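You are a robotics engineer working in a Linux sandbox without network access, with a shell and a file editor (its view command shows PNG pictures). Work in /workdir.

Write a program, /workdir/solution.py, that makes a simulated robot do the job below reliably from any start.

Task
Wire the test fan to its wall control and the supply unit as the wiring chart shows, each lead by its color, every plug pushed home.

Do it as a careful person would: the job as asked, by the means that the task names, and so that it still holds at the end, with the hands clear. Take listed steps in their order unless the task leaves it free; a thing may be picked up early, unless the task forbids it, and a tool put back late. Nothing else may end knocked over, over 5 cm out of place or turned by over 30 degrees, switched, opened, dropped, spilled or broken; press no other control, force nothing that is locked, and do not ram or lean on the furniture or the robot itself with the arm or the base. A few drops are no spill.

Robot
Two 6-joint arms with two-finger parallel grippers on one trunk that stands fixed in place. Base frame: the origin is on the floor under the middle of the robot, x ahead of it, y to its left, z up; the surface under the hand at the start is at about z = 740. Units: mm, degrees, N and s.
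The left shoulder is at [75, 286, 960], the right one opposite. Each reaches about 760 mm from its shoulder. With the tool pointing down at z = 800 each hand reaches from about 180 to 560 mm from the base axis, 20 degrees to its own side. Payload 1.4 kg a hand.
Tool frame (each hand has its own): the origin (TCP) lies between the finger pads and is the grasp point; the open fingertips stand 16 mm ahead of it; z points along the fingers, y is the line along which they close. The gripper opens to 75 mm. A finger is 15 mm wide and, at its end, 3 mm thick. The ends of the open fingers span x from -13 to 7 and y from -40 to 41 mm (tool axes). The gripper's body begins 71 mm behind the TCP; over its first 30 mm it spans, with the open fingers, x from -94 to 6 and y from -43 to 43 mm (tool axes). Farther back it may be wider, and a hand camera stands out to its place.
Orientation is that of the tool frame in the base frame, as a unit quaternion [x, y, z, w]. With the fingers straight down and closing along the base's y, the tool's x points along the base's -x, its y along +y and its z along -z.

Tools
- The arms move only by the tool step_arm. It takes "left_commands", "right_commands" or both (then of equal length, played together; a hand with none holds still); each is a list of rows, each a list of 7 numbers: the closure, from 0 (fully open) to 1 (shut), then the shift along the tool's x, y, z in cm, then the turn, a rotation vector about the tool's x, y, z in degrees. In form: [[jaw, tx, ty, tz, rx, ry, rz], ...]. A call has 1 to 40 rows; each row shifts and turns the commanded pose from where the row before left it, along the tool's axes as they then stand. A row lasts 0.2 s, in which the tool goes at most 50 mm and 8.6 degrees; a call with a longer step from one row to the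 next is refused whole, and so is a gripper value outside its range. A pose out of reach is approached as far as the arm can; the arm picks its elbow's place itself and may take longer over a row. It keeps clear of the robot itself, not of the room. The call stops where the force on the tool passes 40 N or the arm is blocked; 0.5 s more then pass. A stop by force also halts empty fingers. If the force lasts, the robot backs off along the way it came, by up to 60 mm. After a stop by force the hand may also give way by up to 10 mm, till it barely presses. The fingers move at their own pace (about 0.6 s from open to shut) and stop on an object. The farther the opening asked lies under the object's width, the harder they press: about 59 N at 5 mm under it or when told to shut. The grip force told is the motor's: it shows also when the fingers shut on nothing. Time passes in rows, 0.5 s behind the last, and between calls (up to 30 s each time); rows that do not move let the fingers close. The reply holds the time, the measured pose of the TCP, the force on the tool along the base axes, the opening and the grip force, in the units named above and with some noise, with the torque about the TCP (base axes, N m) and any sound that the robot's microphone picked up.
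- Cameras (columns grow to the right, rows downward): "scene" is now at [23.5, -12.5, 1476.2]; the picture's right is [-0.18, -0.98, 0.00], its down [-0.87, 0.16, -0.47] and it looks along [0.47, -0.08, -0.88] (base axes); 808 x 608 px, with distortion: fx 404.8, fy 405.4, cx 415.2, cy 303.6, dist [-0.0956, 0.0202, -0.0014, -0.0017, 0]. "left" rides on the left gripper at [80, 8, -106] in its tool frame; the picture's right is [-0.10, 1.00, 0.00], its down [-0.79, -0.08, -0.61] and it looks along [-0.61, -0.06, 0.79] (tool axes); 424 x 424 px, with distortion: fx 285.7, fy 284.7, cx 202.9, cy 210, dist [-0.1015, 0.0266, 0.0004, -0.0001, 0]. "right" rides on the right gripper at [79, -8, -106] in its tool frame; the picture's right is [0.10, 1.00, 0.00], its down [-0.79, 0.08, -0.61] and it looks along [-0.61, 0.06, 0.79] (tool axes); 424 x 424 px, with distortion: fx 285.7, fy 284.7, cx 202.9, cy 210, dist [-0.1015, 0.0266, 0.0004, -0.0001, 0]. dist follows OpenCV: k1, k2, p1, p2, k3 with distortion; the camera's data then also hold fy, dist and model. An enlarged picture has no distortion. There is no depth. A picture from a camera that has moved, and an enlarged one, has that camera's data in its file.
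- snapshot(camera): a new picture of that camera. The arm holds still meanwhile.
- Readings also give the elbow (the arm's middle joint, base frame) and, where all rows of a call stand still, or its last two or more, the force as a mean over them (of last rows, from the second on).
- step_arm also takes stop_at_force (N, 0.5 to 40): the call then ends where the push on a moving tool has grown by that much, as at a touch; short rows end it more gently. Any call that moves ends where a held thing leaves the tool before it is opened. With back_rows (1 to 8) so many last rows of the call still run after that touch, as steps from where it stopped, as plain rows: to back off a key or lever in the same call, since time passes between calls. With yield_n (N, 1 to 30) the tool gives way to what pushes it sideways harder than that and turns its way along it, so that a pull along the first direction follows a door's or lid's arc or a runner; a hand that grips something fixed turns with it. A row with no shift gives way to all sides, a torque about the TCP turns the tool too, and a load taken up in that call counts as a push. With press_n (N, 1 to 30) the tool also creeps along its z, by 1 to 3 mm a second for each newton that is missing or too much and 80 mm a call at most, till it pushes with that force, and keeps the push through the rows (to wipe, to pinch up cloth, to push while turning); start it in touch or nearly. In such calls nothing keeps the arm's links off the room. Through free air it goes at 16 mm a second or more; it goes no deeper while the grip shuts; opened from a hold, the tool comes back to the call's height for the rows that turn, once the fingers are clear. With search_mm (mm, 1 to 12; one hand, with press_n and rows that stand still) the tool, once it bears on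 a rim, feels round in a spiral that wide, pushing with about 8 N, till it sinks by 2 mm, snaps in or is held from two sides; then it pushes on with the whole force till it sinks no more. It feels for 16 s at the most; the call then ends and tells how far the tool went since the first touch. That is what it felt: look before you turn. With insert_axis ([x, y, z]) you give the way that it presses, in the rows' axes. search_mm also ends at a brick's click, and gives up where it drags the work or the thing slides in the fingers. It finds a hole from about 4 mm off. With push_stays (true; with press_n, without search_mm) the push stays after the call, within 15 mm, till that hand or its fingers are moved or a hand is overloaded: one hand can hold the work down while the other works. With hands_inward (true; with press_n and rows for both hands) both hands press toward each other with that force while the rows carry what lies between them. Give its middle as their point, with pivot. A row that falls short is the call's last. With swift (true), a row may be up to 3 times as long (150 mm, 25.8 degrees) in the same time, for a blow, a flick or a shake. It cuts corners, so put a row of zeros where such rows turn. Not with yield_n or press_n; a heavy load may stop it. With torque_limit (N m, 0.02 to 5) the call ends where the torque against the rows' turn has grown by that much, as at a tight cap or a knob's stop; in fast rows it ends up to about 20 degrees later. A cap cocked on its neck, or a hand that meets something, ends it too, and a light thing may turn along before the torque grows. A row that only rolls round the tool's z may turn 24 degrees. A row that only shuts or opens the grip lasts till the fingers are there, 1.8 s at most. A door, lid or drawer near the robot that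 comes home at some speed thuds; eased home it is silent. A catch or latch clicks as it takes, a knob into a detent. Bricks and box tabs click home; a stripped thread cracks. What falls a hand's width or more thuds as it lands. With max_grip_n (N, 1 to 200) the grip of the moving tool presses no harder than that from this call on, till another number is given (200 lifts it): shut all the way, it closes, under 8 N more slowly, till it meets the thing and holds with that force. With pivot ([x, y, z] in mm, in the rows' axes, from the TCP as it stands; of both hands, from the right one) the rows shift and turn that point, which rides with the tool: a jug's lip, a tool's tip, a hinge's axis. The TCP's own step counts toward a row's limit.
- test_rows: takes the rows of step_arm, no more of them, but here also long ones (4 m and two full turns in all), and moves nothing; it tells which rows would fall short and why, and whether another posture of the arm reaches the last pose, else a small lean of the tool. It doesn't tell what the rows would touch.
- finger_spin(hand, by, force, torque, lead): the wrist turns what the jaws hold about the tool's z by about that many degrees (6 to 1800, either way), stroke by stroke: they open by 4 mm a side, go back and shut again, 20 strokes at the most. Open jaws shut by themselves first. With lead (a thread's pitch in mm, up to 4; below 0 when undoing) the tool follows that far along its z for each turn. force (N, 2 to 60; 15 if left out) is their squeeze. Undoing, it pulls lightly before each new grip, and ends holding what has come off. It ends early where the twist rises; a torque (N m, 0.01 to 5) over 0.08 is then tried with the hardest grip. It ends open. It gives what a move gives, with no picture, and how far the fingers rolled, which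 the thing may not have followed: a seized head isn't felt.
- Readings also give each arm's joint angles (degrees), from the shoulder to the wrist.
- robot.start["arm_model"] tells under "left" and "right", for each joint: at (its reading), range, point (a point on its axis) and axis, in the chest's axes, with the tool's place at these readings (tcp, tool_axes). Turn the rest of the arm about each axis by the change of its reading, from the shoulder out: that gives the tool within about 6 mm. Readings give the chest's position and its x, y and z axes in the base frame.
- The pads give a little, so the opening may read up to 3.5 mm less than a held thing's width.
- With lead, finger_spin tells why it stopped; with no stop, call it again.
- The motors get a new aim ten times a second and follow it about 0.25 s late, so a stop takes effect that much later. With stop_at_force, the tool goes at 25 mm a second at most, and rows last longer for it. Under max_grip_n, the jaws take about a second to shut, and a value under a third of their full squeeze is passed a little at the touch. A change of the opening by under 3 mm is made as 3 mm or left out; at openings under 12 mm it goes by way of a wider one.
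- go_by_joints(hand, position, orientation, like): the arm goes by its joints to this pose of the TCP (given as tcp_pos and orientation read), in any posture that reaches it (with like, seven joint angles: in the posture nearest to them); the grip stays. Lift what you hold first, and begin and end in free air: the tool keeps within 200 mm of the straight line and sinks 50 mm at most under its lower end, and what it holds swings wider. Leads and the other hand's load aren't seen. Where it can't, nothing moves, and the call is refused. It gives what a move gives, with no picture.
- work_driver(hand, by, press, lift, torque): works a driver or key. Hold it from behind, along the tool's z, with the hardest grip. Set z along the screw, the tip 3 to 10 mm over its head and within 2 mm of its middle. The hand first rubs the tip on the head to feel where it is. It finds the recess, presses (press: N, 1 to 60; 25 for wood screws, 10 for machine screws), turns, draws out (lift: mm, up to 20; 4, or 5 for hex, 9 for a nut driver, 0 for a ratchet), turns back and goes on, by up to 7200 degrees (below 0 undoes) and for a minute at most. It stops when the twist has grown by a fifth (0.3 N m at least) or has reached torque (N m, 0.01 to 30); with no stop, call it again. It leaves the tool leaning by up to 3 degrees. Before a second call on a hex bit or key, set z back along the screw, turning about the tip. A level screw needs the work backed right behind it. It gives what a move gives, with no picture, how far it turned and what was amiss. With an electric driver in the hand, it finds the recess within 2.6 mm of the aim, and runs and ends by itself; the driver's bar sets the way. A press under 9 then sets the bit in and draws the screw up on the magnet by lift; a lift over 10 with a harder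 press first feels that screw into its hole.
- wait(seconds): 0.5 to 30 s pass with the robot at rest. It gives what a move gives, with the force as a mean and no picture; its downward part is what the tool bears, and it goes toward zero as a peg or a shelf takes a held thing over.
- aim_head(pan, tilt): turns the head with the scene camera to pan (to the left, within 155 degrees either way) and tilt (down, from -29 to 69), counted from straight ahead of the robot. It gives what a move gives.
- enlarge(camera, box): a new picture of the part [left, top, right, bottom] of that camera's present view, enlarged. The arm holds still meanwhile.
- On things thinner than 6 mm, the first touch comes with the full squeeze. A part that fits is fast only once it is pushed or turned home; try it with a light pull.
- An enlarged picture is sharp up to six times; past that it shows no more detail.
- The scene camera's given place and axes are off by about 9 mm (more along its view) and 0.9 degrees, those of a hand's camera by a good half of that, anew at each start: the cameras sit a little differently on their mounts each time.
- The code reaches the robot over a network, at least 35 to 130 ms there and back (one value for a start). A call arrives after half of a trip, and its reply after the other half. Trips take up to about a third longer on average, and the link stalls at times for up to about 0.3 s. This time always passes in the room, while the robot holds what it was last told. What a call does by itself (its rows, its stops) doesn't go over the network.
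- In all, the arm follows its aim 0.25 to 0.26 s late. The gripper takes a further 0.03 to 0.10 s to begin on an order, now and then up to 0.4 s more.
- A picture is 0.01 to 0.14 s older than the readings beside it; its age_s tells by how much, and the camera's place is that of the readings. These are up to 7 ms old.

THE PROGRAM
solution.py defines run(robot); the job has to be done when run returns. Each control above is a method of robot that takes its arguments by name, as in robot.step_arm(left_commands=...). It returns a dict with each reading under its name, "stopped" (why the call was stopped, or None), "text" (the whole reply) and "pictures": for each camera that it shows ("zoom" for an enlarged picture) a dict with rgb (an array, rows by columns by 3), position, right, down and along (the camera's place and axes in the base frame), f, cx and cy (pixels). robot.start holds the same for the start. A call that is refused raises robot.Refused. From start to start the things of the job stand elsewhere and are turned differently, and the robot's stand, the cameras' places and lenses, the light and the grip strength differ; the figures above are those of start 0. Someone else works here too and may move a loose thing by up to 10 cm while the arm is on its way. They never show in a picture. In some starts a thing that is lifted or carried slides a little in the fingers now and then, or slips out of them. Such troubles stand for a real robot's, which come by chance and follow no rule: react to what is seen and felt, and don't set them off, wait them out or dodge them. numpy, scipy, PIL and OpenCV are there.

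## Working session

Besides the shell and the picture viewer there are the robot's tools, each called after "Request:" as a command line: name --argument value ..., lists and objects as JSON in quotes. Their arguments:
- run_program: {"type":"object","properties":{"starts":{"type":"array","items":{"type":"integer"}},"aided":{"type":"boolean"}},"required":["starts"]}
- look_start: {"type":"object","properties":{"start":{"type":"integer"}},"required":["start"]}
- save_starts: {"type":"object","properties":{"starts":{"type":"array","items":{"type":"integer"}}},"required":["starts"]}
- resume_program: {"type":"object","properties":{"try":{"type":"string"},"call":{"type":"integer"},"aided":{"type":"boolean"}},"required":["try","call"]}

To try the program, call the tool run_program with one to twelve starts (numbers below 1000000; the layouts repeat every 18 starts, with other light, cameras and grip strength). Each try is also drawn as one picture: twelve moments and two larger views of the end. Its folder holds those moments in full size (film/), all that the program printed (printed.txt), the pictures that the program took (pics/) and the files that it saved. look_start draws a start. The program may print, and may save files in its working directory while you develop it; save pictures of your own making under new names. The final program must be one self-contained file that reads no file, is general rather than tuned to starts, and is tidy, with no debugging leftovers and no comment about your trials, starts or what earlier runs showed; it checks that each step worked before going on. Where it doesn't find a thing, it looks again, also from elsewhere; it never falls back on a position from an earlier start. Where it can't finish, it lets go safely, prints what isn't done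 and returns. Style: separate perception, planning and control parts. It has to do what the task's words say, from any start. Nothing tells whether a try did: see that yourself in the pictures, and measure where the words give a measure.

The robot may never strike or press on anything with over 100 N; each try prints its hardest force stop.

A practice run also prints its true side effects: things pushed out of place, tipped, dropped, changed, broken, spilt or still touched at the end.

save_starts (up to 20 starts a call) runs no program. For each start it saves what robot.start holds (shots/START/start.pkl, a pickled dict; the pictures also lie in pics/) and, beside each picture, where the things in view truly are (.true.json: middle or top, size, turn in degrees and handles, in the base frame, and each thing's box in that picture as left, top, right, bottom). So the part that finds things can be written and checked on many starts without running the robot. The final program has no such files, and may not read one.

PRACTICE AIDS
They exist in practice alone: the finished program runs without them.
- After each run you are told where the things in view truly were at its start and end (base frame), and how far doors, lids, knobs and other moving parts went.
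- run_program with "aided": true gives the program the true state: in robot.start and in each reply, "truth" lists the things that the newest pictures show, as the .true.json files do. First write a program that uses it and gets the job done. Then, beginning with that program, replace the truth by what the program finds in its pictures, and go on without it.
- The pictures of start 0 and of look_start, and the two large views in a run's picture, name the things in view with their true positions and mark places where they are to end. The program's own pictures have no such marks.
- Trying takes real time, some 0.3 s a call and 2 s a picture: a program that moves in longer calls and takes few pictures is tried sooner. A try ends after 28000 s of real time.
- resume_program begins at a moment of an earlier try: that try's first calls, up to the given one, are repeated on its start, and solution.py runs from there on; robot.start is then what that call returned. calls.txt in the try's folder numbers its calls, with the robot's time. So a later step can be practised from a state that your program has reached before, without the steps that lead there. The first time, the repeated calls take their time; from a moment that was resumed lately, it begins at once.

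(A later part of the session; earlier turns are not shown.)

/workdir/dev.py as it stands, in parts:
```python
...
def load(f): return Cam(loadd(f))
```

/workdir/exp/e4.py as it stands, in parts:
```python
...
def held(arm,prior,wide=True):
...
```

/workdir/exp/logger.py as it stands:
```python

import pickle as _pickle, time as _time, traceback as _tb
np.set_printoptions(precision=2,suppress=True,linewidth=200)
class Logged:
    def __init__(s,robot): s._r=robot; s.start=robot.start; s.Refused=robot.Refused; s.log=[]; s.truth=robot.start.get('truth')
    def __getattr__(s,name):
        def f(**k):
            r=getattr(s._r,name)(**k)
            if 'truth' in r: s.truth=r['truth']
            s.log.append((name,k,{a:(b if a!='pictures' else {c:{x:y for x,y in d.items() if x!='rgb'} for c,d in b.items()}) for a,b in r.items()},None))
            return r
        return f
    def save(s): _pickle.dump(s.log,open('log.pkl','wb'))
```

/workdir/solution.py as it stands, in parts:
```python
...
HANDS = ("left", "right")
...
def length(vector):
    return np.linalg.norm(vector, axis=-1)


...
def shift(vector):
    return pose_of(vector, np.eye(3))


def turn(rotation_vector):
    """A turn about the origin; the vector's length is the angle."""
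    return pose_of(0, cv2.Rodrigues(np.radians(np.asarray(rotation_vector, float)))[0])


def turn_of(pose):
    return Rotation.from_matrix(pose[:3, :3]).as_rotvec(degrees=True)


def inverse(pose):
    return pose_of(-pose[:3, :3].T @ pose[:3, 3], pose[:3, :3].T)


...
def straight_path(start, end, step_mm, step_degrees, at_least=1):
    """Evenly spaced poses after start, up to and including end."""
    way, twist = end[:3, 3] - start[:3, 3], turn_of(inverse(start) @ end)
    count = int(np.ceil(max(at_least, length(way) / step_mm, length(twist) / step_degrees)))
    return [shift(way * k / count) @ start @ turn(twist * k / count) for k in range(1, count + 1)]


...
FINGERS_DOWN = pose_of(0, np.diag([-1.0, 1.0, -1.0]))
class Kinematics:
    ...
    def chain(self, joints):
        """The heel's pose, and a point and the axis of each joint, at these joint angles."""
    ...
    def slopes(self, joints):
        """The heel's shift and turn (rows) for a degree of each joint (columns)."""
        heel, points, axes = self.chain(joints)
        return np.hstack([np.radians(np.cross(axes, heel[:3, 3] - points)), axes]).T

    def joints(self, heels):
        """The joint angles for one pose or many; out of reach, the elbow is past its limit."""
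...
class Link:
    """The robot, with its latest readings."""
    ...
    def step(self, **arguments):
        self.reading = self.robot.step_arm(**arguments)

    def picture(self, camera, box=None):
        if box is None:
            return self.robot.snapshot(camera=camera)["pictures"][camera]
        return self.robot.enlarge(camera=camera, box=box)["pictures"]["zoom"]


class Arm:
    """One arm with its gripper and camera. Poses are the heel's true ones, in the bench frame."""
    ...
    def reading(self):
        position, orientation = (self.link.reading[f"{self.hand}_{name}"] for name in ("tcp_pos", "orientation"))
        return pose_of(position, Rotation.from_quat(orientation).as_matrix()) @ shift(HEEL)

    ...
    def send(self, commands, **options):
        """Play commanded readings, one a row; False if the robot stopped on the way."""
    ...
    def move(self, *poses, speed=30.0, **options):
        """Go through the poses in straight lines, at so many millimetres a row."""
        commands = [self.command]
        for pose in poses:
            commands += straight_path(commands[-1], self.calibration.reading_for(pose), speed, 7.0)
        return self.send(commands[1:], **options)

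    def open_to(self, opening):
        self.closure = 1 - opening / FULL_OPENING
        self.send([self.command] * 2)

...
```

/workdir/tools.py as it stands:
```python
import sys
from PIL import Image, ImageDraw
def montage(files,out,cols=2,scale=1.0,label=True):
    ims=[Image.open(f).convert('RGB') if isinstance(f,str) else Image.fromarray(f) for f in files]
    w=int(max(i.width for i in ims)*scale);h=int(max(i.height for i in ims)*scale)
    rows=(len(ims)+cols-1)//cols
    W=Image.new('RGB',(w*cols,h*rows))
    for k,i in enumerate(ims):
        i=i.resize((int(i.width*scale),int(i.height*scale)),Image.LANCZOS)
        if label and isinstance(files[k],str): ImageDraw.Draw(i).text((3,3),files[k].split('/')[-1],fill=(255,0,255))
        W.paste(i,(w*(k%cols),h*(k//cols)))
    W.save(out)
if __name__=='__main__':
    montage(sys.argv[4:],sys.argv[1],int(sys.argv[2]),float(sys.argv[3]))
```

Request:
run_program --starts '[0,5,14,7]' --aided true

```text
start 0: the program ran to its end; ended at 223 s after 258 calls; force stops 0; side effects: wi green lead a on the floor; wi green lead b is still touched; picture: runs/008_start0/film.png
truly, at the start (base frame, mm): green test lead middle [273.0, -79.0, 742.0]; green lead plug middle [279.0, 252.0, 746.0], turned -179.0 degrees; green lead plug middle [270.0, -410.0, 746.0], turned -176.0 degrees; white test lead middle [352.0, -181.0, 742.0]; white lead plug middle [319.0, 108.0, 746.0], turned -6.0 degrees; white lead plug middle [390.0, -470.0, 746.0], turned -171.0 degrees; red test lead middle [342.0, -12.0, 743.0]; red lead plug middle [344.0, 226.0, 746.0], turned 2.0 degrees; red lead plug middle [280.0, -238.0, 746.0], turned 149.0 degrees; black test lead middle [402.0, -228.0, 743.0]; black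 lead plug middle [395.0, -28.0, 746.0], turned -16.0 degrees; black lead plug middle [426.0, -427.0, 746.0], turned -1.0 degrees; blue test lead middle [412.0, -52.0, 744.0]; blue lead plug middle [434.0, 142.0, 746.0], turned -174.0 degrees; blue lead plug middle [311.0, -217.0, 746.0], turned -29.0 degrees
truly, at the end (base frame, mm): green test lead middle [210.0, -267.0, 44.0]; green lead plug middle [256.0, -563.0, 6.0], turned -27.0 degrees; white test lead middle [360.0, -245.0, 758.0]; white lead plug middle [483.0, -255.0, 786.0], turned 55.0 degrees; white lead plug middle [358.0, -436.0, 746.0], turned 172.0 degrees; red test lead middle [339.0, -12.0, 743.0]; red lead plug middle [278.0, -240.0, 746.0], turned -20.0 degrees; black test lead middle [364.0, -63.0, 745.0]; black lead plug middle [469.0, 74.0, 746.0], turned 106.0 degrees; black lead plug middle [385.0, -249.0, 746.0], turned -159.0 degrees; blue test lead middle [413.0, -52.0, 743.0]; blue lead plug middle [435.0, 142.0, 746.0], turned -152.0 degrees; blue lead plug middle [318.0, -223.0, 747.0], turned 72.0 degrees

start 5: the program ran to its end; ended at 207 s after 243 calls; force stops 0; side effects: none; picture: runs/008_start5/film.png
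truly, at the start (base frame, mm): green test lead middle [413.0, 7.0, 742.0]; green lead plug middle [399.0, 334.0, 746.0], turned -179.0 degrees; green lead plug middle [438.0, -321.0, 746.0], turned -177.0 degrees; white test lead middle [367.0, 9.0, 742.0]; white lead plug middle [364.0, 300.0, 746.0], turned -160.0 degrees; white lead plug middle [371.0, -282.0, 746.0], turned -177.0 degrees; red test lead middle [422.0, 73.0, 746.0]; red lead plug middle [464.0, 311.0, 746.0], turned -7.0 degrees; red lead plug middle [393.0, -166.0, 746.0], turned 178.0 degrees; black test lead middle [473.0, -99.0, 743.0]; black lead plug middle [398.0, 87.0, 746.0], turned 78.0 degrees; black lead plug middle [530.0, -292.0, 746.0], turned 11.0 degrees; blue test lead middle [510.0, 118.0, 743.0]; blue lead plug middle [496.0, 319.0, 746.0], turned -169.0 degrees; blue lead plug middle [523.0, -82.0, 746.0], turned -2.0 degrees
truly, at the end (base frame, mm): green test lead middle [459.0, -14.0, 746.0]; green lead plug middle [421.0, 255.0, 746.0], turned -154.0 degrees; green lead plug middle [514.0, -260.0, 747.0], turned 65.0 degrees; white test lead middle [378.0, 20.0, 749.0]; white lead plug middle [526.0, 195.0, 784.0], turned 135.0 degrees; white lead plug middle [370.0, -257.0, 746.0], turned -1.0 degrees; red test lead middle [431.0, 51.0, 743.0]; red lead plug middle [459.0, 290.0, 747.0], turned 55.0 degrees; red lead plug middle [382.0, -184.0, 746.0], turned -13.0 degrees; black test lead middle [434.0, -51.0, 757.0]; black lead plug middle [533.0, 65.0, 785.0], turned -89.0 degrees; black lead plug middle [487.0, -222.0, 746.0], turned -141.0 degrees; blue test lead middle [510.0, 118.0, 743.0]; blue lead plug middle [496.0, 319.0, 746.0], turned -164.0 degrees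; blue lead plug middle [523.0, -82.0, 746.0], turned -8.0 degrees

start 14: the program ran to its end; ended at 200 s after 245 calls; force stops 0; side effects: none; picture: runs/008_start14/film.png
truly, at the start (base frame, mm): green test lead middle [332.0, 56.0, 742.0]; green lead plug middle [326.0, 387.0, 746.0], turned -173.0 degrees; green lead plug middle [341.0, -274.0, 746.0], turned 177.0 degrees; white test lead middle [359.0, 39.0, 744.0]; white lead plug middle [424.0, 322.0, 746.0], turned 175.0 degrees; white lead plug middle [300.0, -242.0, 746.0], turned -1.0 degrees; red test lead middle [300.0, 79.0, 743.0]; red lead plug middle [295.0, 319.0, 746.0], turned -80.0 degrees; red lead plug middle [291.0, -162.0, 746.0], turned -164.0 degrees; black test lead middle [398.0, 3.0, 743.0]; black lead plug middle [350.0, 197.0, 746.0], turned 6.0 degrees; black lead plug middle [430.0, -195.0, 746.0], turned 3.0 degrees; blue test lead middle [395.0, 15.0, 744.0]; blue lead plug middle [427.0, 212.0, 746.0], turned 177.0 degrees; blue lead plug middle [352.0, -182.0, 746.0], turned -8.0 degrees; wiring chart middle [638.0, 44.0, 873.0], turned -94.0 degrees
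truly, at the end (base frame, mm): green test lead middle [332.0, 74.0, 749.0]; green lead plug middle [432.0, 285.0, 785.0], turned 92.0 degrees; green lead plug middle [340.0, -240.0, 746.0], turned -4.0 degrees; white test lead middle [325.0, 106.0, 749.0]; white lead plug middle [444.0, 321.0, 746.0], turned -53.0 degrees; white lead plug middle [426.0, -123.0, 750.0], turned -134.0 degrees; red test lead middle [299.0, 79.0, 743.0]; red lead plug middle [295.0, 319.0, 746.0], turned -22.0 degrees; red lead plug middle [291.0, -162.0, 746.0], turned -164.0 degrees; black test lead middle [397.0, 3.0, 743.0]; black lead plug middle [349.0, 198.0, 746.0], turned -1.0 degrees; black lead plug middle [430.0, -195.0, 746.0], turned -2.0 degrees; blue test lead middle [364.0, 51.0, 759.0]; blue lead plug middle [403.0, 196.0, 746.0], turned -1.0 degrees; blue lead plug middle [433.0, 35.0, 785.0], turned 93.0 degrees

start 7: the program ran to its end; ended at 260 s after 318 calls; force stops 0; side effects: none; picture: runs/008_start7/film.png
truly, at the start (base frame, mm): green test lead middle [335.0, -98.0, 742.0]; green lead plug middle [272.0, 224.0, 746.0], turned -167.0 degrees; green lead plug middle [406.0, -420.0, 746.0], turned -164.0 degrees; white test lead middle [359.0, -73.0, 743.0]; white lead plug middle [386.0, 214.0, 746.0], turned 173.0 degrees; white lead plug middle [311.0, -357.0, 746.0], turned -10.0 degrees; red test lead middle [333.0, 3.0, 744.0]; red lead plug middle [306.0, 239.0, 746.0], turned 15.0 degrees; red lead plug middle [353.0, -234.0, 746.0], turned -180.0 degrees; black test lead middle [402.0, -124.0, 746.0]; black lead plug middle [443.0, 70.0, 746.0], turned 175.0 degrees; black lead plug middle [308.0, -299.0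, 746.0], turned -34.0 degrees; blue test lead middle [433.0, -99.0, 745.0]; blue lead plug middle [413.0, 101.0, 746.0], turned 4.0 degrees; blue lead plug middle [458.0, -299.0, 746.0], turned -172.0 degrees
truly, at the end (base frame, mm): green test lead middle [335.0, -214.0, 746.0]; green lead plug middle [443.0, -264.0, 748.0], turned -102.0 degrees; green lead plug middle [379.0, -407.0, 746.0], turned -178.0 degrees; white test lead middle [342.0, -180.0, 756.0]; white lead plug middle [483.0, -205.0, 785.0], turned 109.0 degrees; white lead plug middle [282.0, -335.0, 746.0], turned 143.0 degrees; red test lead middle [326.0, 3.0, 744.0]; red lead plug middle [306.0, 241.0, 746.0], turned 4.0 degrees; red lead plug middle [353.0, -234.0, 747.0], turned 163.0 degrees; black test lead middle [371.0, -99.0, 754.0]; black lead plug middle [483.0, 15.0, 785.0], turned 90.0 degrees; black lead plug middle [309.0, -280.0, 746.0], turned -29.0 degrees; blue test lead middle [369.0, -101.0, 751.0]; blue lead plug middle [472.0, -48.0, 746.0], turned 61.0 degrees; blue lead plug middle [411.0, -267.0, 746.0], turned 22.0 degrees
```

```bash
cd /workdir; for s in 0 5; do grep -v '^$' runs/008_start$s/printed.txt | grep -v '^rings\|^plug\|down\|shut\| open ' | python3 -c "
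import sys,re
t=sys.stdin.read().replace('\n        TRUE',' T')
t=re.sub(r'held \[.*?\] ','held',t); t=re.sub(r'(\.\d)\d+',r'\1',t); t=re.sub(r'\.0\b','',t); t=re.sub(r'[ ,]+',' ',t).replace('\nheld',' h').replace(' w 10.5','')
print(t)"; done
```

```text
bench [1. 1. 1. 1. 1. 1. 1. 1. 1. 1.]
[487.2 153.5 747.2]
===== black 54.9 right 2 [ -91.9 -169 6. ] h[-2.7 0.5 -1 0.5 0] 0.7 h[-2.3 0 -1.4 0.1 0] 0.7 h[-1.7 0.3 -1.6 0.1 -0.3] 0.7 h[-3.3 0.2 -0.9 0.9 0.1] 0.8 h[-1.5 0.3 -1.5 0.7 -0.1] 0.8
44 ready tip [-3.8 -0.7 -0.7] [-0.2 0.1 0.1] F [-3.4 -3.4 -0.3] w 10.1 T [461 55 786] [437 55 786] 89
46 slide tip [-1.4 0.8 2. ] [ 0.1 -0.1 0.1] F [-2.3 -2.4 0] w 10.1 T [463 57 788] [439 57 789] 90
48 slide tip [0.6 0.3 3.4 ] [ 0.1 -0.2 0] F [-2.4 -2.2 -0.8] w 10.1 T [465 57 790] [441 57 790] 90
50 slide tip [1.7 0.6 2.9] [ 0.1 -0.2 0] F [-2.7 -2.4 1.1] w 10.1 T [466 57 789] [442 57 790] 90
52 slide tip [3.4 0.3 3.1 ] [ 0.1 -0.2 0] F [-0.8 -0.5 -0.4] w 10.1 T [468 57 789] [444 57 789] 90
54 slide tip [4.8 0.6 3.1] [ 0 -0.1 -0] F [-2.6 -2.9 -0.6] w 10.1 T [469 57 790] [445 57 790] 90
56 slide tip [4.8 0.3 1.8] [-0 0 0] F [-2.7 -3.4 -0.2] w 10.1 T [469 57 788] [445 57 789] 89
58 push2 tip [5.6 0.4 2.5] [-0.3 0.1 0.1] F [3 5.8 -0.4] w 10.1 T [469 57 788] [445 57 789] 89
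60 push4 tip [ 6.4 -0.2 2.2 ] [-0.4 0 0] F [-4.1 2 0.9] w 10.1 T [469 57 788] [445 57 789] 89
62 push6 tip [ 7 -0.7 2.3] [-0.4 0.1 0] F [-12.4 -6 -1.5] w 10.1 T [469 57 788] [445 57 789] 89
64 push8 tip [ 8 -1.3 3] [-0.4 -0 -0.2] F [-5.5 3.4 -0.3] w 10.1 T [469 57 788] [445 57 789] 89
66 push10 tip [ 8.4 -1.6 2.7] [-0.6 -0 -0.1] F [-11.6 1.3 1.5] w 10.1 T [469 57 788] [445 57 789] 89
68 push12 tip [ 8.9 -1.6 3.5] [-0.5 -0.1 -0.3] F [-5.3 7.5 -1.2] w 10.1 T [469 57 788] [445 57 789] 89
70 push14 tip [ 9.5 -2.2 4] [-0.5 -0.3 -0.3] F [-6.3 7 -0.1] w 10.1 T [469 57 788] [445 57 789] 89
72 push16 tip [10.2 -2.8 3.9] [-0.6 -0.4 -0.5] F [-11.6 4.2 1.4] w 10.1 T [469 57 788] [445 57 789] 89
74 push18 tip [10.6 -3.3 3.5] [-0.6 -0.4 -0.6] F [-23 -9 0] w 10.1 T [469 57 788] [445 57 789] 89
76 push20 tip [11.7 -3.7 4.6] [-0.6 -0.7 -0.5] F [-12.4 8.5 1.6] w 10.1 T [469 57 788] [445 56 789] 89
78 push22 tip [12 -4.4 4.1] [-0.6 -0.6 -0.6] F [-25.4 -5.5 -0.9] w 10.1 T [469 57 788] [445 56 789] 89
80 push24 tip [12.8 -4.7 5.2] [-0.7 -0.8 -0.9] F [-14.6 7.4 0] w 10.1 T [469 57 788] [445 56 789] 89
82 push26 tip [13.5 -5.2 4.7] [-0.5 -0.8 -0.9] F [-22.3 3.8 1.1] w 10.1 T [469 57 788] [445 56 789] 89
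84 push28 tip [14.2 -5.5 5.4 ] [-0.5 -1. -0.9] F [-22.1 5.4 -0.4] w 10.1 T [469 57 788] [445 56 789] 89
86 rest tip [ 5.4 -1.5 6] [-0.4 0.3 0.1] F [-1 0.8 -0.3] w 10.1  h[-1.4 0.4 -1.6 0.6 -0.3] 0.7 T [469 73 746] [446 67 747] 89
===== white 54.3 right 7 [-170 -32.5 6. ] h[ 2.5 -0.5 -0.5 0.4 0.1 ] 0.6 h[ 1.3 0.4 -0.1 0.8 -1.2] 0.7 h[ 0.4 0 -0 0.6 -0.2] 0.7 h[ 0.5 0 -0.1 0.5 -0] 0.7 h[-0.9 0 0.3 0.6 -0] 0.8
126 ready tip [-2.2 -0 1.9] [-0.2 0.1 0.1] F [-5 -1.7 1.7] w 10.1 T [470 -255 786] [446 -255 786] 90
128 slide tip [-1.1 -0 1.4] [-0.3 0.2 0] F [-1.9 -0.4 0.1] w 10.1 T [471 -255 786] [447 -255 786] 90
130 slide tip [-1.2 -0.6 1.3] [-0.4 0.5 0.1] F [-3.2 -0.2 -0.2] w 10.1 T [471 -255 786] [447 -255 786] 89
132 slide tip [-0.2 -0.8 1.1] [-0.4 0.8 0] F [-1.9 -0.7 0.9] w 10.1 T [472 -255 786] [448 -255 786] 89
134 slide tip [ 0.1 -0.6 1.1] [-0.6 1 0.1] F [-4.7 -0.9 1.3] w 10.1 T [472 -255 786] [330 -149 743] 89
136 slide tip [ 1.3 -1.8 0.8] [-0.6 1.3 0] F [-10.5 -0.5 4.8] w 10.1 T [473 -255 786] [330 -149 743] 88
138 slide tip [ 1.6 -1.5 0.7] [-0.7 1.4 0.1] F [-7 -0.7 4.1] w 10.1 T [473 -255 786] [330 -149 743] 88
140 push2 tip [ 2.4 -1.7 1.3] [-0.6 1.4 0.2] F [-7.2 -0.4 2.6] w 10.1 T [473 -255 786] [330 -149 743] 88
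142 push4 tip [ 5.9 -1.8 1.5] [-0.6 0.8 0.1] F [-14.1 -2.4 2.8] w 10.1 T [477 -255 785] [453 -255 786] 89
144 push6 tip [ 6.8 -2.3 2.1] [-0.7 0.6 0] F [-5.5 0.8 1.8] w 10.1 T [477 -255 785] [453 -255 786] 89
146 push8 tip [ 7.6 -1.7 2.5] [-0.6 0.4 -0] F [-8.4 -0.6 1.6] w 10.1 T [477 -255 785] [453 -255 786] 89
148 push10 tip [ 8.6 -2.3 3.1] [-0.6 0.2 -0.1] F [-6 0.4 1.5] w 10.1 T [478 -255 785] [453 -255 786] 89
150 push12 tip [ 9.7 -2.4 3.4] [-0.6 -0 -0] F [-12.6 -0.5 1.4] w 10.1 T [478 -255 785] [454 -255 786] 89
152 push14 tip [10.3 -2.3 3.7] [-0.8 -0.2 -0.1] F [-12.5 0 2.3] w 10.1 T [478 -255 785] [454 -255 786] 89
154 push16 tip [11.6 -2.8 4.3] [-0.8 -0.5 -0.2] F [-15 -0.3 0.5] w 10.1 T [479 -255 785] [455 -255 785] 89
156 push18 tip [14.5 -2.8 5.5] [-0.6 -1.1 -0.2] F [-20.3 -1.4 -4.7] w 10.1 T [481 -255 786] [457 -255 786] 89
158 push20 tip [16.5 -2.9 5.5] [-0.6 -1.6 -0.2] F [-18 -0.1 1.1] w 10.1 snap T [483 -255 785] [459 -255 786] 89
160 rest tip [10.9 -2.2 2] [-0.4 -0.4 0.2] F [-0.4 1.1 -0.4] w 10.1  h[ 0.7 -0 0.5 4.3 0.3] 0.5 T [483 -255 786] [459 -255 786] 89
===== green 48.5 right 9 [-207.6 111.7 6. ] h[-3.6 -0.5 -0.8 1.5 -0.2] 0.6 h[-4.3 0.4 -1.2 -0.2 -0.7] 0.8 h[-4.2 0.3 -1.2 0 -0.5] 0.8 h[-1.5 0.4 -2.4 -1.2 -0.4] 0.8 h[-4.1 0.4 -1.3 -0 -0.5] 0.7
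205 ready tip [-206.2 623. 40.2] [ 1.3 -2 85] F [-1.4 -1.7 0.7] w 10.1 T [269 -393 746] [268 -369 746] 90
207 slide tip [-206.6 623.3 40.2] [ 1.3 -2 84.9] F [-0.9 -0.7 -0.2] w 10.1 T [269 -393 746] [268 -369 746] 90
209 slide tip [-207.9 622.8 39] [ 1.3 -1.9 84.9] F [0.5 2.1 0.6] w 10.1 T [269 -393 746] [268 -369 746] 90
211 slide tip [-209. 622.2 36.7] [ 1.3 -1.7 84.9] F [3.5 6.3 -0.4] w 10.1 T [269 -393 746] [269 -369 746] 90
213 slide tip [-209.9 622.2 35.7] [ 1.2 -1.7 84.9] F [2.1 1.7 0.7] w 10.1 T [269 -393 746] [269 -369 746] 90
215 slide tip [-210 622.2 35.7] [ 1.2 -1.7 84.9] F [1.7 2.3 0] w 10.1 T [269 -393 746] [269 -369 746] 90
217 slide tip [-211.6 622.1 34.8] [ 1.2 -1.7 84.7] F [2.2 3 -1] w 10.1 T [269 -393 746] [269 -369 746] 90
219 push2 tip [-211.6 622.1 34.7] [ 1.2 -1.7 84.7] F [2.3 3.2 -0.1] w 10.1 T [269 -393 746] [269 -369 746] 90
221 rest tip [-325.5 589.5 38.9] [ 1.5 -1.2 99.8] F [3.1 8.4 -2.1] w 10.1  h[-4.2 0.3 -1.2 -0.1 -0.5] 0.8 T [98 5 147] [105 -18 149] 85
===== blue 5.7 left 5 [-179.1 -384.8 6. ] h[-0.9 1.6 -0.3 3.4 0] 0 h[ 0.7 0.1 0.1 1.9 -0.5] 0 h[ 0.2 -0.1 0.1 0.3 0] 0

bench [1. 1. 1. 1. 1. 1. 1. 1. 1. 1.]
[533.4 238.3 738]
===== black 17.6 right 3 [-143.8 -137.9 6. ] h[-3.6 -1.3 -0.6 6.4 0.3] 0.4 h[-4.3 0.5 -1 -0.1 0.3] 0.7 h[-5.1 0.4 -0.7 0.2 0.5 ] 0.6 h[-4.5 0.4 -1.1 -0.8 -0.3] 0.7 h[-3.7 0.6 -1.3 -0.9 0.2] 0.7
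44 ready tip [-4.2 -0.8 -0.6] [-0.3 0.3 -0] F [2.1 1.4 -0.5] w 10.9 T [509 63 786] [485 63 786] 89
46 slide tip [-2.7 -1.4 -0] [-0.2 0.3 -0.1] F [-10.9 -8.6 0.4] w 10.9 T [510 64 787] [486 64 788] 89
48 slide tip [-2.6 1 0.1] [-0.2 0.2 0.2] F [-10.4 -10.7 0.4] w 10.9 T [511 65 787] [487 65 787] 89
50 slide tip [-0.5 0 0.5] [-0.3 0.2 -0] F [-3.9 -3.4 0.4] w 10.9 T [512 65 787] [488 65 788] 89
52 slide tip [ 1. 0.2 -0.1] [-0.2 0.2 0.1 ] F [-3.6 -1.7 0.4] w 10.9 T [514 65 787] [490 65 787] 89
54 slide tip [ 3.6 -0.5 -0.1] [-0.3 0.2 0] F [-11.3 -8.9 1.7] w 10.9 T [516 64 787] [492 64 787] 89
56 slide tip [ 5.5 -0.7 -0.6] [-0.4 0.3 0] F [-10.9 -11 0.7] w 10.9 T [519 64 786] [495 64 786] 89
58 push2 tip [ 8.5 -0.5 -0.7] [-0.1 -0.1 -0.1] F [-8 -5.5 -0.4] w 10.9 T [520 65 786] [496 65 786] 90
60 push4 tip [10.9 -0.2 -0.4] [ 0.1 -0.5 -0.1] F [-2.6 1.2 -0.1] w 10.9 T [522 65 785] [498 65 785] 90
62 push6 tip [12.9 -0.5 -0.4] [ 0.3 -0.8 -0.4] F [-4.1 1.1 -3.5] w 10.9 T [524 65 785] [500 65 785] 90
64 push8 tip [14.1 -0.8 0.3] [ 0.4 -1 -0.5] F [0.3 5.8 -1.8] w 10.9 T [524 65 785] [500 65 785] 90
66 push10 tip [17.4 -1. 0.4] [ 0.8 -1.6 -0.8] F [-2 7.1 -2.8] w 10.9 T [527 65 785] [503 65 784] 91
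68 push12 tip [18.6 -1.4 -0] [ 0.7 -1.6 -0.9] F [-16.1 -6 -2.3] w 10.9 T [527 65 785] [503 65 784] 91
70 push14 tip [19.7 -1.3 0.8] [ 1 -2.1 -0.9] F [-14 -3.6 -2] w 10.9 T [528 65 785] [504 65 784] 91
72 push16 tip [21.1 -1.7 1.4] [ 1 -2.1 -1.1] F [-1.5 12.7 -2.1] w 10.9 T [528 65 785] [504 65 784] 91
74 push18 tip [22 -2.3 0.9] [ 0.9 -2.2 -1.3] F [-20.8 -4.6 -3.1] w 10.9 T [529 65 785] [505 65 784] 91
76 push20 tip [26.2 -2.9 1.3] [ 1.4 -3 -1.6] F [-22.6 -4.9 -1.5] w 10.9 snap T [533 65 784] [509 66 784] 92
78 rest tip [20.6 -0.1 -0.5] [ 1.3 -2.3 -0.9] F [5.6 6.5 2.8] w 10.9  h[-3.6 0.6 -1.3 -0.9 0.2] 0.8 T [533 65 785] [509 65 786] 89
===== white 8 left 1 [-168.1 76.9 6. ] h[ 5.7 0.2 -0.4 0.2 -0.7] 0.6 h[ 4.1 0.2 1.2 4. -0.5] 0.6 h[1.8 0 0.7 0.8 0.3] 0.8 h[ 2.9 0.4 0.2 -0 -0.2] 0.7 h[2.3 0.2 0.6 0.7 0.4] 0.6
116 ready tip [-3.7 0.3 -0] [ 0 0.1 -0] F [1.6 -0.4 0.6] w 10.4 T [520 194 783] [496 194 783] 91
118 slide tip [-3.7 0.1 -0.1] [ 0 0.1 -0] F [-2.9 0.8 0.6] w 10.4 T [520 194 783] [496 194 783] 91
120 slide tip [-3.6 -0.1 -0.1] [ 0 0.2 -0.1] F [-3.6 1.1 1.5] w 10.4 T [520 194 783] [496 194 783] 91
122 slide tip [-3.6 -0 -0] [ 0.1 0.6 -0.1 ] F [-3.8 1.3 0.9] w 10.4 T [520 194 783] [496 194 783] 91
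124 slide tip [-3.2 0.6 -0.5] [ 0.2 0.8 -0.1 ] F [-4.4 2.2 1.5] w 10.4 T [520 194 783] [496 194 783] 92
126 slide tip [-2.9 1.3 -1.9] [0.4 1.1 0.1] F [-6.1 0.9 2.4] w 10.4 T [520 194 782] [496 195 781] 94
128 slide tip [-2.6 1.6 -3.9] [0.7 1.8 0.1] F [-7.3 1.3 2.5] w 10.4 T [520 195 781] [496 195 779] 96
130 push2 tip [-1.8 1 -3.1] [ 0.7 1.7 -0. ] F [-0.9 -0.6 3.2] w 10.4 T [520 195 781] [496 195 779] 96
132 push4 tip [ 1 2.3 -1.8] [0.4 1.1 0.1] F [-6.8 1 1] w 10.4 T [522 195 782] [499 195 779] 97
134 push6 tip [ 1.9 2.6 -1.8] [0.3 1 0.2] F [-7.6 1.4 2.8] w 10.4 T [523 195 782] [499 195 779] 97
136 push8 tip [ 2.7 2.7 -1.4] [0.5 0.7 0.1] F [-11.2 1.7 1.4] w 10.4 T [523 195 782] [499 195 779] 97
138 push10 tip [ 3.9 2.5 -1.1] [0.4 0.6 0.3] F [-16.4 3.7 5] w 10.4 T [524 195 782] [500 195 780] 97
140 push12 tip [ 4.5 2.2 -0.6] [0.4 0.4 0.2] F [-14.1 2.1 2.9] w 10.4 T [524 195 782] [500 195 780] 97
142 push14 tip [7.4 2.2 1.4] [ 0.4 -0.3 0.3] F [-10.1 0.2 3.9] w 10.4 T [526 195 783] [502 195 781] 95
144 push16 tip [8.2 2 1.7] [ 0.5 -0.4 0.4] F [-15.8 1.8 3.7] w 10.4 T [526 195 783] [502 195 781] 95
146 push18 tip [8.9 2.3 1.9] [ 0.4 -0.5 0.4] F [-16.7 0.5 2.6] w 10.4 T [526 195 783] [502 195 781] 95
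148 push20 tip [9.5 2.3 2.3 ] [ 0.5 -0.6 0.4] F [-26.1 2.5 -0.1] w 10.4 T [526 195 783] [502 195 781] 95
150 push22 tip [9.9 2.2 2.4] [ 0.5 -0.6 0.4] F [-25.4 2 2.2] w 10.4 T [526 195 783] [502 195 781] 95
152 push24 tip [ 3.6 2.1 -0.6] [ 0.8 0.8 -0.1 ] F [-3 1.8 -1.5] w 10.4 stopped in row 3 (left hand): the arm was blocked; the commanded pose is now the measured one T [526 195 784] [502 195 782] 94
154 rest tip [ 3.9 2.3 -0.5] [0.8 0.8 0. ] F [-1 -2 0.8] w 10.4  h[ 3.8 0.4 0 -2.7 0.2] 0.7 T [526 195 784] [502 195 783] 92
===== green 23.8 right 9 [-115.3 -529.9 6. ] h[-2.4 -4.5 -1.3 2.1 0.5] 0.6 h[-4.9 0.4 -0.8 0.5 -0.4] 0.7 h[-4.4 0.4 -1 0.5 -0.5] 0.7 h[-1.8 0.4 -1.9 -0 0.1] 0.8 h[-3.8 0.2 -1.3 -0 -0] 0.6
196 ready tip [-4.1 0.8 -1.5] [0 0 0.1] F [-6.4 -1.2 0.5] w 10.7 T [514 -234 784] [490 -234 784] 90
198 slide tip [-1.7 0.6 -0.8] [ 0.1 -0.1 0.1] F [-3 -0.8 0.9] w 10.7 T [516 -234 784] [492 -234 784] 90
200 slide tip [ 0 2.2 -0.5] [ 0.1 -0.1 0.3] F [-6.7 -1.7 1] w 10.7 T [518 -233 785] [494 -233 785] 90
202 slide tip [ 1.3 1. -1.2] [0.1 0 0.1] F [-2.1 -0.2 0.5] w 10.7 T [519 -233 784] [495 -233 784] 90
204 slide tip [ 1.3 1.4 -2.4] [0.1 0.4 0.2] F [-0.4 0 -0.8] w 10.7 T [519 -233 783] [495 -233 783] 90
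206 slide tip [ 1.5 0.9 -3.6 ] [0 0.7 0.2] F [-2.8 -0.4 1.7] w 10.7 T [519 -233 782] [495 -233 782] 89
208 slide tip [ 1.6 0.9 -5.1] [-0 1.2 0.1] F [-4.7 -0.7 -0.1] w 10.7 T [519 -233 780] [495 -233 781] 89
210 push2 tip [ 2.3 0.5 -4.6] [0.1 1.2 0.2] F [-1.9 1.1 0.2] w 10.7 T [519 -233 780] [495 -233 781] 89
212 push4 tip [ 2.8 0.3 -4.5] [-0 1.1 0.3] F [-7.6 -0.9 0.6] w 10.7 T [519 -233 780] [495 -233 781] 89
214 push6 tip [ 3.2 0.2 -4] [0 0.9 0.2] F [-7.5 -0.5 1.1] w 10.7 T [519 -233 780] [495 -233 781] 89
216 push8 tip [ 3.7 0.1 -3.7] [0 0.8 0.2] F [-14 -1.2 1.5] w 10.7 T [519 -233 780] [495 -233 781] 89
218 push10 tip [ 4.6 -0 -2.8] [-0 0.6 0.3] F [-11.8 0.4 -1.6] w 10.7 T [519 -233 780] [495 -233 781] 89
220 push12 tip [ 5 -0 -2.9] [0 0.6 0.3] F [-11.5 0.2 1.7] w 10.7 T [519 -233 780] [495 -233 781] 89
222 push14 tip [ 5.5 0. -2.6] [-0 0.4 0.4] F [-17.2 0.5 0.6] w 10.7 T [519 -233 780] [495 -234 781] 89
224 push16 tip [ 6 0.1 -2] [0 0.2 0.4] F [-14.7 0.9 1.6] w 10.7 T [519 -233 780] [495 -234 781] 89
226 push18 tip [ 6.6 -0 -2. ] [0 0.1 0.4] F [-24.6 -1 1.9] w 10.7 T [519 -233 780] [495 -234 781] 89
228 push20 tip [ 7.4 -0 -1.2] [ 0 -0.1 0.3] F [-15.2 1.6 1.7] w 10.7 T [519 -233 780] [495 -234 781] 89
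230 push22 tip [ 7.8 0 -1] [ 0.2 -0.2 0.5] F [-15.6 1.3 1.6] w 10.7 T [519 -233 780] [495 -234 781] 89
232 push24 tip [ -8.5 0 -10.3] [-0 3.6 0.9] F [-5.2 0.1 0.7] w 10.7 stopped in row 3 (right hand): the arm was blocked; the commanded pose is now the measured one T [513 -234 778] [489 -234 779] 87
234 rest tip [ 1.7 1.3 -3.8] [0.2 1.1 0.9] F [-2.4 -0.7 -0.1] w 10.7  h[-2.4 0.2 -1.7 -0.2 0] 0.7 T [514 -260 747] [493 -250 748] 86
```

View /workdir/runs/008_start0/film.png

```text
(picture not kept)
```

```bash
cd /workdir; for s in 14 7; do grep -v '^$' runs/008_start$s/printed.txt | grep -v '^rings\|^plug\|down\|shut\| open \|^held' | python3 -c "
import sys,re
t=sys.stdin.read().replace('\n        TRUE',' T')
t=re.sub(r'(\.\d)\d+',r'\1',t); t=re.sub(r'\.0\b','',t); t=re.sub(r'[ ,]+',' ',t)
print('\n'.join(l for l in t.split('\n') if re.search('=====|ready|push2 |push10|snap|stopped',l)))"; done
cat > /tmp/t1.py <<'E'
exec(open('dev2.py').read())
for s in(0,5,14,7):
    for i,(n,kw,r,_) in enumerate(pickle.load(open(f'runs/008_start{s}/log.pkl','rb'))):
        if n!='step_arm': continue
        x=[l for l in r['text'].split('\n') if not l.startswith(('left_','right_','chest','head','clock','left joints','right joints','heard'))]
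        h='left' if 'left_commands' in kw else 'right'
        if x: print(s,i+1,x,r[h+'_joint angles'],r[h+'_tcp_pos'])
E
python3 /tmp/t1.py | cut -c1-330 | awk 'NR<=5 || $1!=0' | head -30
```

```text
===== white 45.9 left 7 [-133.6 -538.4 6. ]
45 ready tip [-3. -0.4 -0.1] [ 0. 0 -0] F [-0.1 0.6 -0.3] w 10.4 T [415 -104 784] [391 -104 784] 90
59 push2 tip [ 4 -1.8 1.2] [-0 0.4 -0.1] F [-2.3 -2.8 1.3] w 10.4 T [419 -108 786] [395 -108 786] 90
67 push10 tip [7.1 0.6 2.4] [0.1 0.1 0.1] F [-11.8 0.8 0.9] w 10.6 T [419 -108 786] [395 -108 786] 90
===== green 26.5 left 0 [-110.7 114.6 6. ]
129 ready tip [-3.7 0.2 -0.4] [0.2 0.2 0.1] F [-6.4 2.2 1.9] w 10.6 T [410 286 785] [386 286 785] 90
143 push2 tip [8.6 0.1 0] [0.2 0.3 0. ] F [2.2 -0.4 -0.4] w 10.6 T [422 285 785] [398 285 785] 90
151 push10 tip [15.1 1 2.2] [ 0.1 -0.9 0] F [-8.2 -0.2 -6.1] w 10.6 T [426 285 785] [402 285 785] 90
163 push22 tip [23.6 0.6 6.6] [-0.1 -2.8 0] F [-16.6 -0.1 -7.4] w 10.6 snap T [432 285 786] [408 286 786] 89
===== blue 42.4 left 5 [ -83.3 -478.1 6. ]
204 ready tip [-2.8 -0.4 -0.2] [-0.2 -0.2 -0.2] F [1.2 -0.8 0] w 10.6 T [414 33 783] [319 -14 742] 97
218 push2 tip [ 5.8 2.5 -1.6] [ 0.3 0.3 -0.3] F [-2.5 0 2] w 10.6 T [422 35 782] [324 -12 744] 97
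226 push10 tip [9.2 4.3 0.3] [ 0.4 -0.2 0] F [-13.1 5.3 1.1] w 10.6 T [423 36 782] [324 -12 745] 97
238 push22 tip [22.2 6.6 7.6] [-0.4 -2.5 1.5] F [-16.5 -0.7 -0.5] w 10.6 snap T [433 35 785] [326 -12 751] 89
===== black 47.6 right 3 [ -59.1 -102 6. ]
39 ready tip [-3.4 0 0] [ 0 -0 0. ] F [-2.1 -2 0.2] w 10.8 T [468 16 784] [444 16 784] 91
53 push2 tip [ 3.1 -1.4 0.4] [-0.9 1.1 0.2] F [-2.1 2.4 2.8] w 10.8 T [473 15 785] [449 15 785] 90
61 push10 tip [ 9.7 -3.3 1.8] [-0.6 -0 -0.3] F [-9.6 -0.3 1.4] w 10.8 T [477 15 785] [453 16 784] 91
73 push22 tip [18.3 -6.4 3.9] [-0.2 -1.3 -1.4] F [-24 -5.5 1.5] w 10.8 snap T [483 15 784] [459 16 784] 92
===== white 41.5 right 7 [-116.1 42 6. ]
109 ready tip [-2.1 -0.2 0.1] [ 0.1 0.2 -0.2] F [-3.2 -1.3 1] w 11 T [464 -205 786] [440 -205 786] 90
123 push2 tip [ 7.7 0.1 -0.2] [-0 0.6 -0] F [-5.5 -0.8 1.5] w 11 T [473 -205 785] [449 -205 786] 89
131 push10 tip [14.1 -0.7 1.8] [ 0.2 -0.5 -0.2] F [-12.5 -1.8 -2.8] w 11 T [477 -205 785] [453 -205 785] 90
141 push20 tip [22.6 -1.1 4.6 ] [ 0.4 -2.3 -0.6] F [-14.5 1.3 -3.3] w 11 snap T [483 -205 785] [459 -205 785] 90
===== green 47.3 right 9 [-235.7 50.3 6. ]
187 ready tip [-4.3 0.4 -0.3] [0.1 0 0.1 ] F [-0.9 0.4 -0.4] w 11 T [440 -285 784] [416 -285 785] 86
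201 push2 tip [21.9 1.1 12.4] [ 0.4 -3.5 -0.2] F [1.2 -0.2 -0.2] w 11 T [466 -284 794] [442 -283 794] 90
209 push10 tip [27.1 0.8 16.7] [ 0.4 -4.6 0] F [-7.3 0.5 -0.3] w 11 T [469 -283 796] [445 -283 795] 90
223 push24 tip [17 1.4 12.2] [ 0.3 -2.2 0] F [-3.8 0.1 0.6] w 11 stopped in row 3 (right hand): the arm was blocked; the commanded pose is now the measured one T [463 -283 796] [439 -283 796] 89
===== blue 56 right 5 [-92 -71.7 6. ]
275 ready tip [2.9 1.6 1.9] [ 0.4 -1.1 -0.3] F [-0.7 -0.4 0] w 11 T [466 -64 788] [442 -64 787] 91
289 push2 tip [7.4 2.6 0.9] [0.3 0 0] F [-5.7 -0.7 -1.4] w 11 T [469 -62 787] [445 -61 787] 90
297 push10 tip [10. 1.1 2.5] [ 0.1 -0.2 -0.1 ] F [-7.4 1.1 0.5] w 11 T [469 -62 787] [445 -62 788] 89
311 push24 tip [-0 -4.5 -4] [-0.7 2.1 0.3] F [-3.4 -0.9 -0.4] w 11 stopped in row 3 (right hand): the arm was blocked; the commanded pose is now the measured one T [464 -68 785] [440 -68 786] 88
0 187 ['right hand out of reach, approached as far as the arm can: row 1 (row 1: the arm would meet the other arm; short by 19.0 mm and 0.0 degrees)'] [66.2, 55.2, 0.0, 62.5, 28.3, 77.4, -17.8] [272.9, 240.9, 828.0]
0 190 ['right hand out of reach, approached as far as the arm can: row 1 (row 1: the arm would meet the other arm; short by 21.0 mm and 1.0 degrees)'] [66.3, 55.2, 0.0, 61.7, 28.4, 77.4, -17.8] [273.9, 244.1, 833.0]
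0 219 ['right hand out of reach, approached as far as the arm can: row 1 (row 1: the arm would meet the other arm; short by 5.0 mm and 1.0 degrees)'] [65.9, 55.1, 0.0, 62.6, 24.3, 79.1, -14.1] [283.7, 251.9, 835.5]
0 221 ["right hand out of reach, approached as far as the arm can: row 6 (row 6: the arm would meet the robot's body; short by 7.0 mm and 1.0 degrees)"] [73.9, 41.4, 0.0, 86.3, 16.0, 74.8, -19.9] [180.2, 220.5, 839.7]
0 224 ["right hand out of reach, approached as far as the arm can: row 1 (row 1: the arm would meet the robot's body; short by 13.0 mm and 1.0 degrees)"] [73.6, 41.3, 0.0, 86.2, 15.8, 75.2, -20.3] [184.5, 220.8, 841.1]
5 152 ['stops so far: 1', 'stopped in row 3 (left hand): the arm was blocked; the commanded pose is now the measured one'] [16.6, 35.6, 0.0, 109.7, 1.1, 102.4, 7.6] [507.4, 197.8, 785.4]
5 154 ['stops so far: 1'] [16.6, 35.6, 0.0, 109.7, 1.0, 102.5, 7.6] [507.6, 198.0, 785.5]
5 156 ['stops so far: 1'] [16.7, 35.6, 0.0, 109.7, 0.6, 102.7, 7.6] [509.4, 197.8, 786.6]
5 157 ['stops so far: 1'] [17.6, 24.1, 0.0, 114.7, 5.6, 103.6, 8.7] [486.8, 198.9, 838.4]
5 159 ['stops so far: 1'] [-0.9, -7.9, 0.0, 105.6, 83.5, 91.2, -6.0] [245.6, 311.0, 1009.0]
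5 164 ['stops so far: 1'] [15.1, 32.3, 0.0, 105.4, 45.9, 127.9, 96.6] [426.0, -271.1, 810.3]
5 166 ['stops so far: 1'] [15.4, 37.8, 0.0, 108.4, 38.0, 128.0, 97.6] [422.2, -270.5, 766.6]
5 167 ['stops so far: 1'] [15.1, 38.2, 0.0, 108.3, 37.7, 127.9, 96.7] [422.3, -272.6, 764.7]
5 168 ['stops so far: 1'] [15.2, 38.5, 0.0, 107.7, 38.2, 127.9, 97.4] [423.8, -271.3, 764.8]
5 170 ['stops so far: 1'] [14.5, 39.5, 0.0, 108.6, 36.1, 127.9, 96.8] [422.2, -276.0, 755.7]
5 171 ['stops so far: 1'] [14.5, 39.6, 0.0, 108.4, 36.3, 127.9, 96.6] [421.9, -276.3, 755.4]
5 172 ['stops so far: 1'] [14.1, 39.9, 0.0, 107.9, 36.0, 128.0, 97.0] [426.5, -278.1, 755.5]
5 173 ['stops so far: 1'] [14.4, 39.3, 0.0, 108.9, 35.5, 128.0, 96.8] [422.8, -276.6, 756.0]
5 174 ['stops so far: 1'] [14.2, 39.6, 0.0, 108.3, 36.6, 127.9, 96.7] [421.8, -278.1, 756.0]
5 175 ['stops so far: 1'] [14.6, 39.7, 0.0, 107.8, 36.0, 127.9, 97.2] [428.2, -274.1, 757.1]
5 176 ['stops so far: 1'] [14.4, 40.0, 0.0, 107.7, 35.3, 127.9, 96.9] [429.9, -274.7, 755.2]
5 178 ['stops so far: 1'] [14.6, 40.1, 0.0, 107.7, 36.4, 128.1, 96.9] [424.8, -275.5, 755.1]
5 180 ['stops so far: 1'] [14.5, 30.7, 0.0, 106.1, 47.5, 128.0, 97.1] [419.9, -277.3, 817.5]
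5 182 ['stops so far: 1'] [10.4, 19.3, 0.0, 121.3, 2.8, 96.7, 10.3] [472.7, -235.8, 839.4]
5 185 ['stops so far: 1'] [9.7, 29.8, 0.0, 118.9, -4.6, 96.6, 9.5] [490.8, -238.4, 790.5]
5 188 ['stops so far: 1'] [9.2, 31.6, 0.0, 116.1, -4.1, 95.6, 9.4] [503.2, -237.6, 790.6]
5 189 ['stops so far: 1'] [9.4, 31.8, 0.0, 115.7, -3.9, 96.0, 9.4] [504.5, -237.0, 790.6]
5 191 ['stops so far: 1'] [9.3, 32.2, 0.0, 114.6, -2.9, 96.0, 9.4] [506.9, -236.7, 791.4]
5 192 ['stops so far: 1'] [9.4, 32.4, 0.0, 115.5, -3.8, 95.5, 9.6] [503.6, -235.6, 787.4]
5 193 ['stops so far: 1'] [9.2, 32.3, 0.0, 114.6, -2.9, 95.8, 9.4] [506.7, -237.7, 790.4]
```

```bash
cd /workdir
cat > exp/e5.py <<'E'

STIFF=np.radians([80,80,80,10,10,10])*1000
def run(robot):
    L=Logged(robot); h=[h for h in HANDS if robot.start[h+'_grip_force']>5][0]
    L.start=dict(L.start); print('model' ,'arm_model' in L.start)
    if 'arm_model' not in L.start: L.start['arm_model']=MODEL
    L.start['pictures']=L.snapshot(camera=h)['pictures']
    link=Link(L); arm=Arm(link,h); arm.closure=1.0; K=arm.kinematics
    H=inverse(shift([-20,0,-6])@turn(-Y*38)@FINGERS_DOWN); p0=arm.reading@H; p0=shift(p0[:3,3])
    def tp(t,truth=True):
        r=link.reading; p=inverse(p0)@arm.reading@H; T=''
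        if truth:
            link.picture(h); T=min([t['centre'] for t in L.truth if 'plug' in t['name']],key=lambda c:length(c-p0[:3,3]))
        print(t,r['clock'],p[:3,3].round(1),turn_of(p).round(1),r.get(h+'_mean force'),T,[l[:90] for l in r['text'].split('\n') if not l.startswith(('left_','right_','chest','head','clock','left joints','right joints'))])
    def resync():
        if h=='right':
            link.step(**{h+'_commands':[[1,*(H[:3,0]*.1),0,0,0]]*10},stop_at_force=.5); tp('sync')
        else:
            link.reading=L.go_by_joints(hand=h,position=link.reading[h+'_tcp_pos'],orientation=link.reading[h+'_orientation'],like=link.reading[h+'_joint angles']); tp('sync')
        arm.command=arm.reading
    try:
        tp('start')
        arm.send([arm.command]*5,press_n=9,search_mm=4,insert_axis=H[:3,0].tolist()); tp('searched')
        arm.send([arm.command]*3); tp('still')
        resync()
        for F in (8,12,15,18,20,22,23,24,25,26):
            r0=arm.reading; q0=K.joints(r0); J=K.slopes(q0); ax=X
            lead=(np.degrees(J[:3].T@ax)+J[3:].T@np.cross(r0[:3,:3]@H[:3,3],ax))/STIFF
            arm.send(straight_path(arm.command,K.chain(q0+lead*F)[0],15,4,2)+[K.chain(q0+lead*F)[0]]*2); tp('push%d'%F)
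            if link.reading['stopped']: break
            print('      lag %.0f %.1f'%(length(arm.command[:3,3]-arm.reading[:3,3]),length(turn_of(arm.command@inverse(arm.reading)))))
        arm.send(straight_path(arm.command,arm.reading,20,5,2))
        arm.open_to(26)
        arm.move(shift((-30,0,60))@arm.pose,speed=15); tp('away'); print('lag',arm.command[:3,3]-arm.reading[:3,3],turn_of(arm.command@inverse(arm.reading)))
        print(L.test_rows(**{h+'_commands':[[0,0,0,-1,0,0,0]]}))
        print(L.test_rows(**{h+'_commands':[[0,0,0,-1,0,0,0],[0,-40,0,0,0,0,0]]}))
    except Exception: _tb.print_exc()
E
python3 -c "
import pickle; print('MODEL=',pickle.load(open('shots/0/start.pkl','rb'))['arm_model'])" > exp/model.py; cat src/p*.py exp/logger.py exp/model.py exp/e5.py > solution.py
```

```text
(no output)
```

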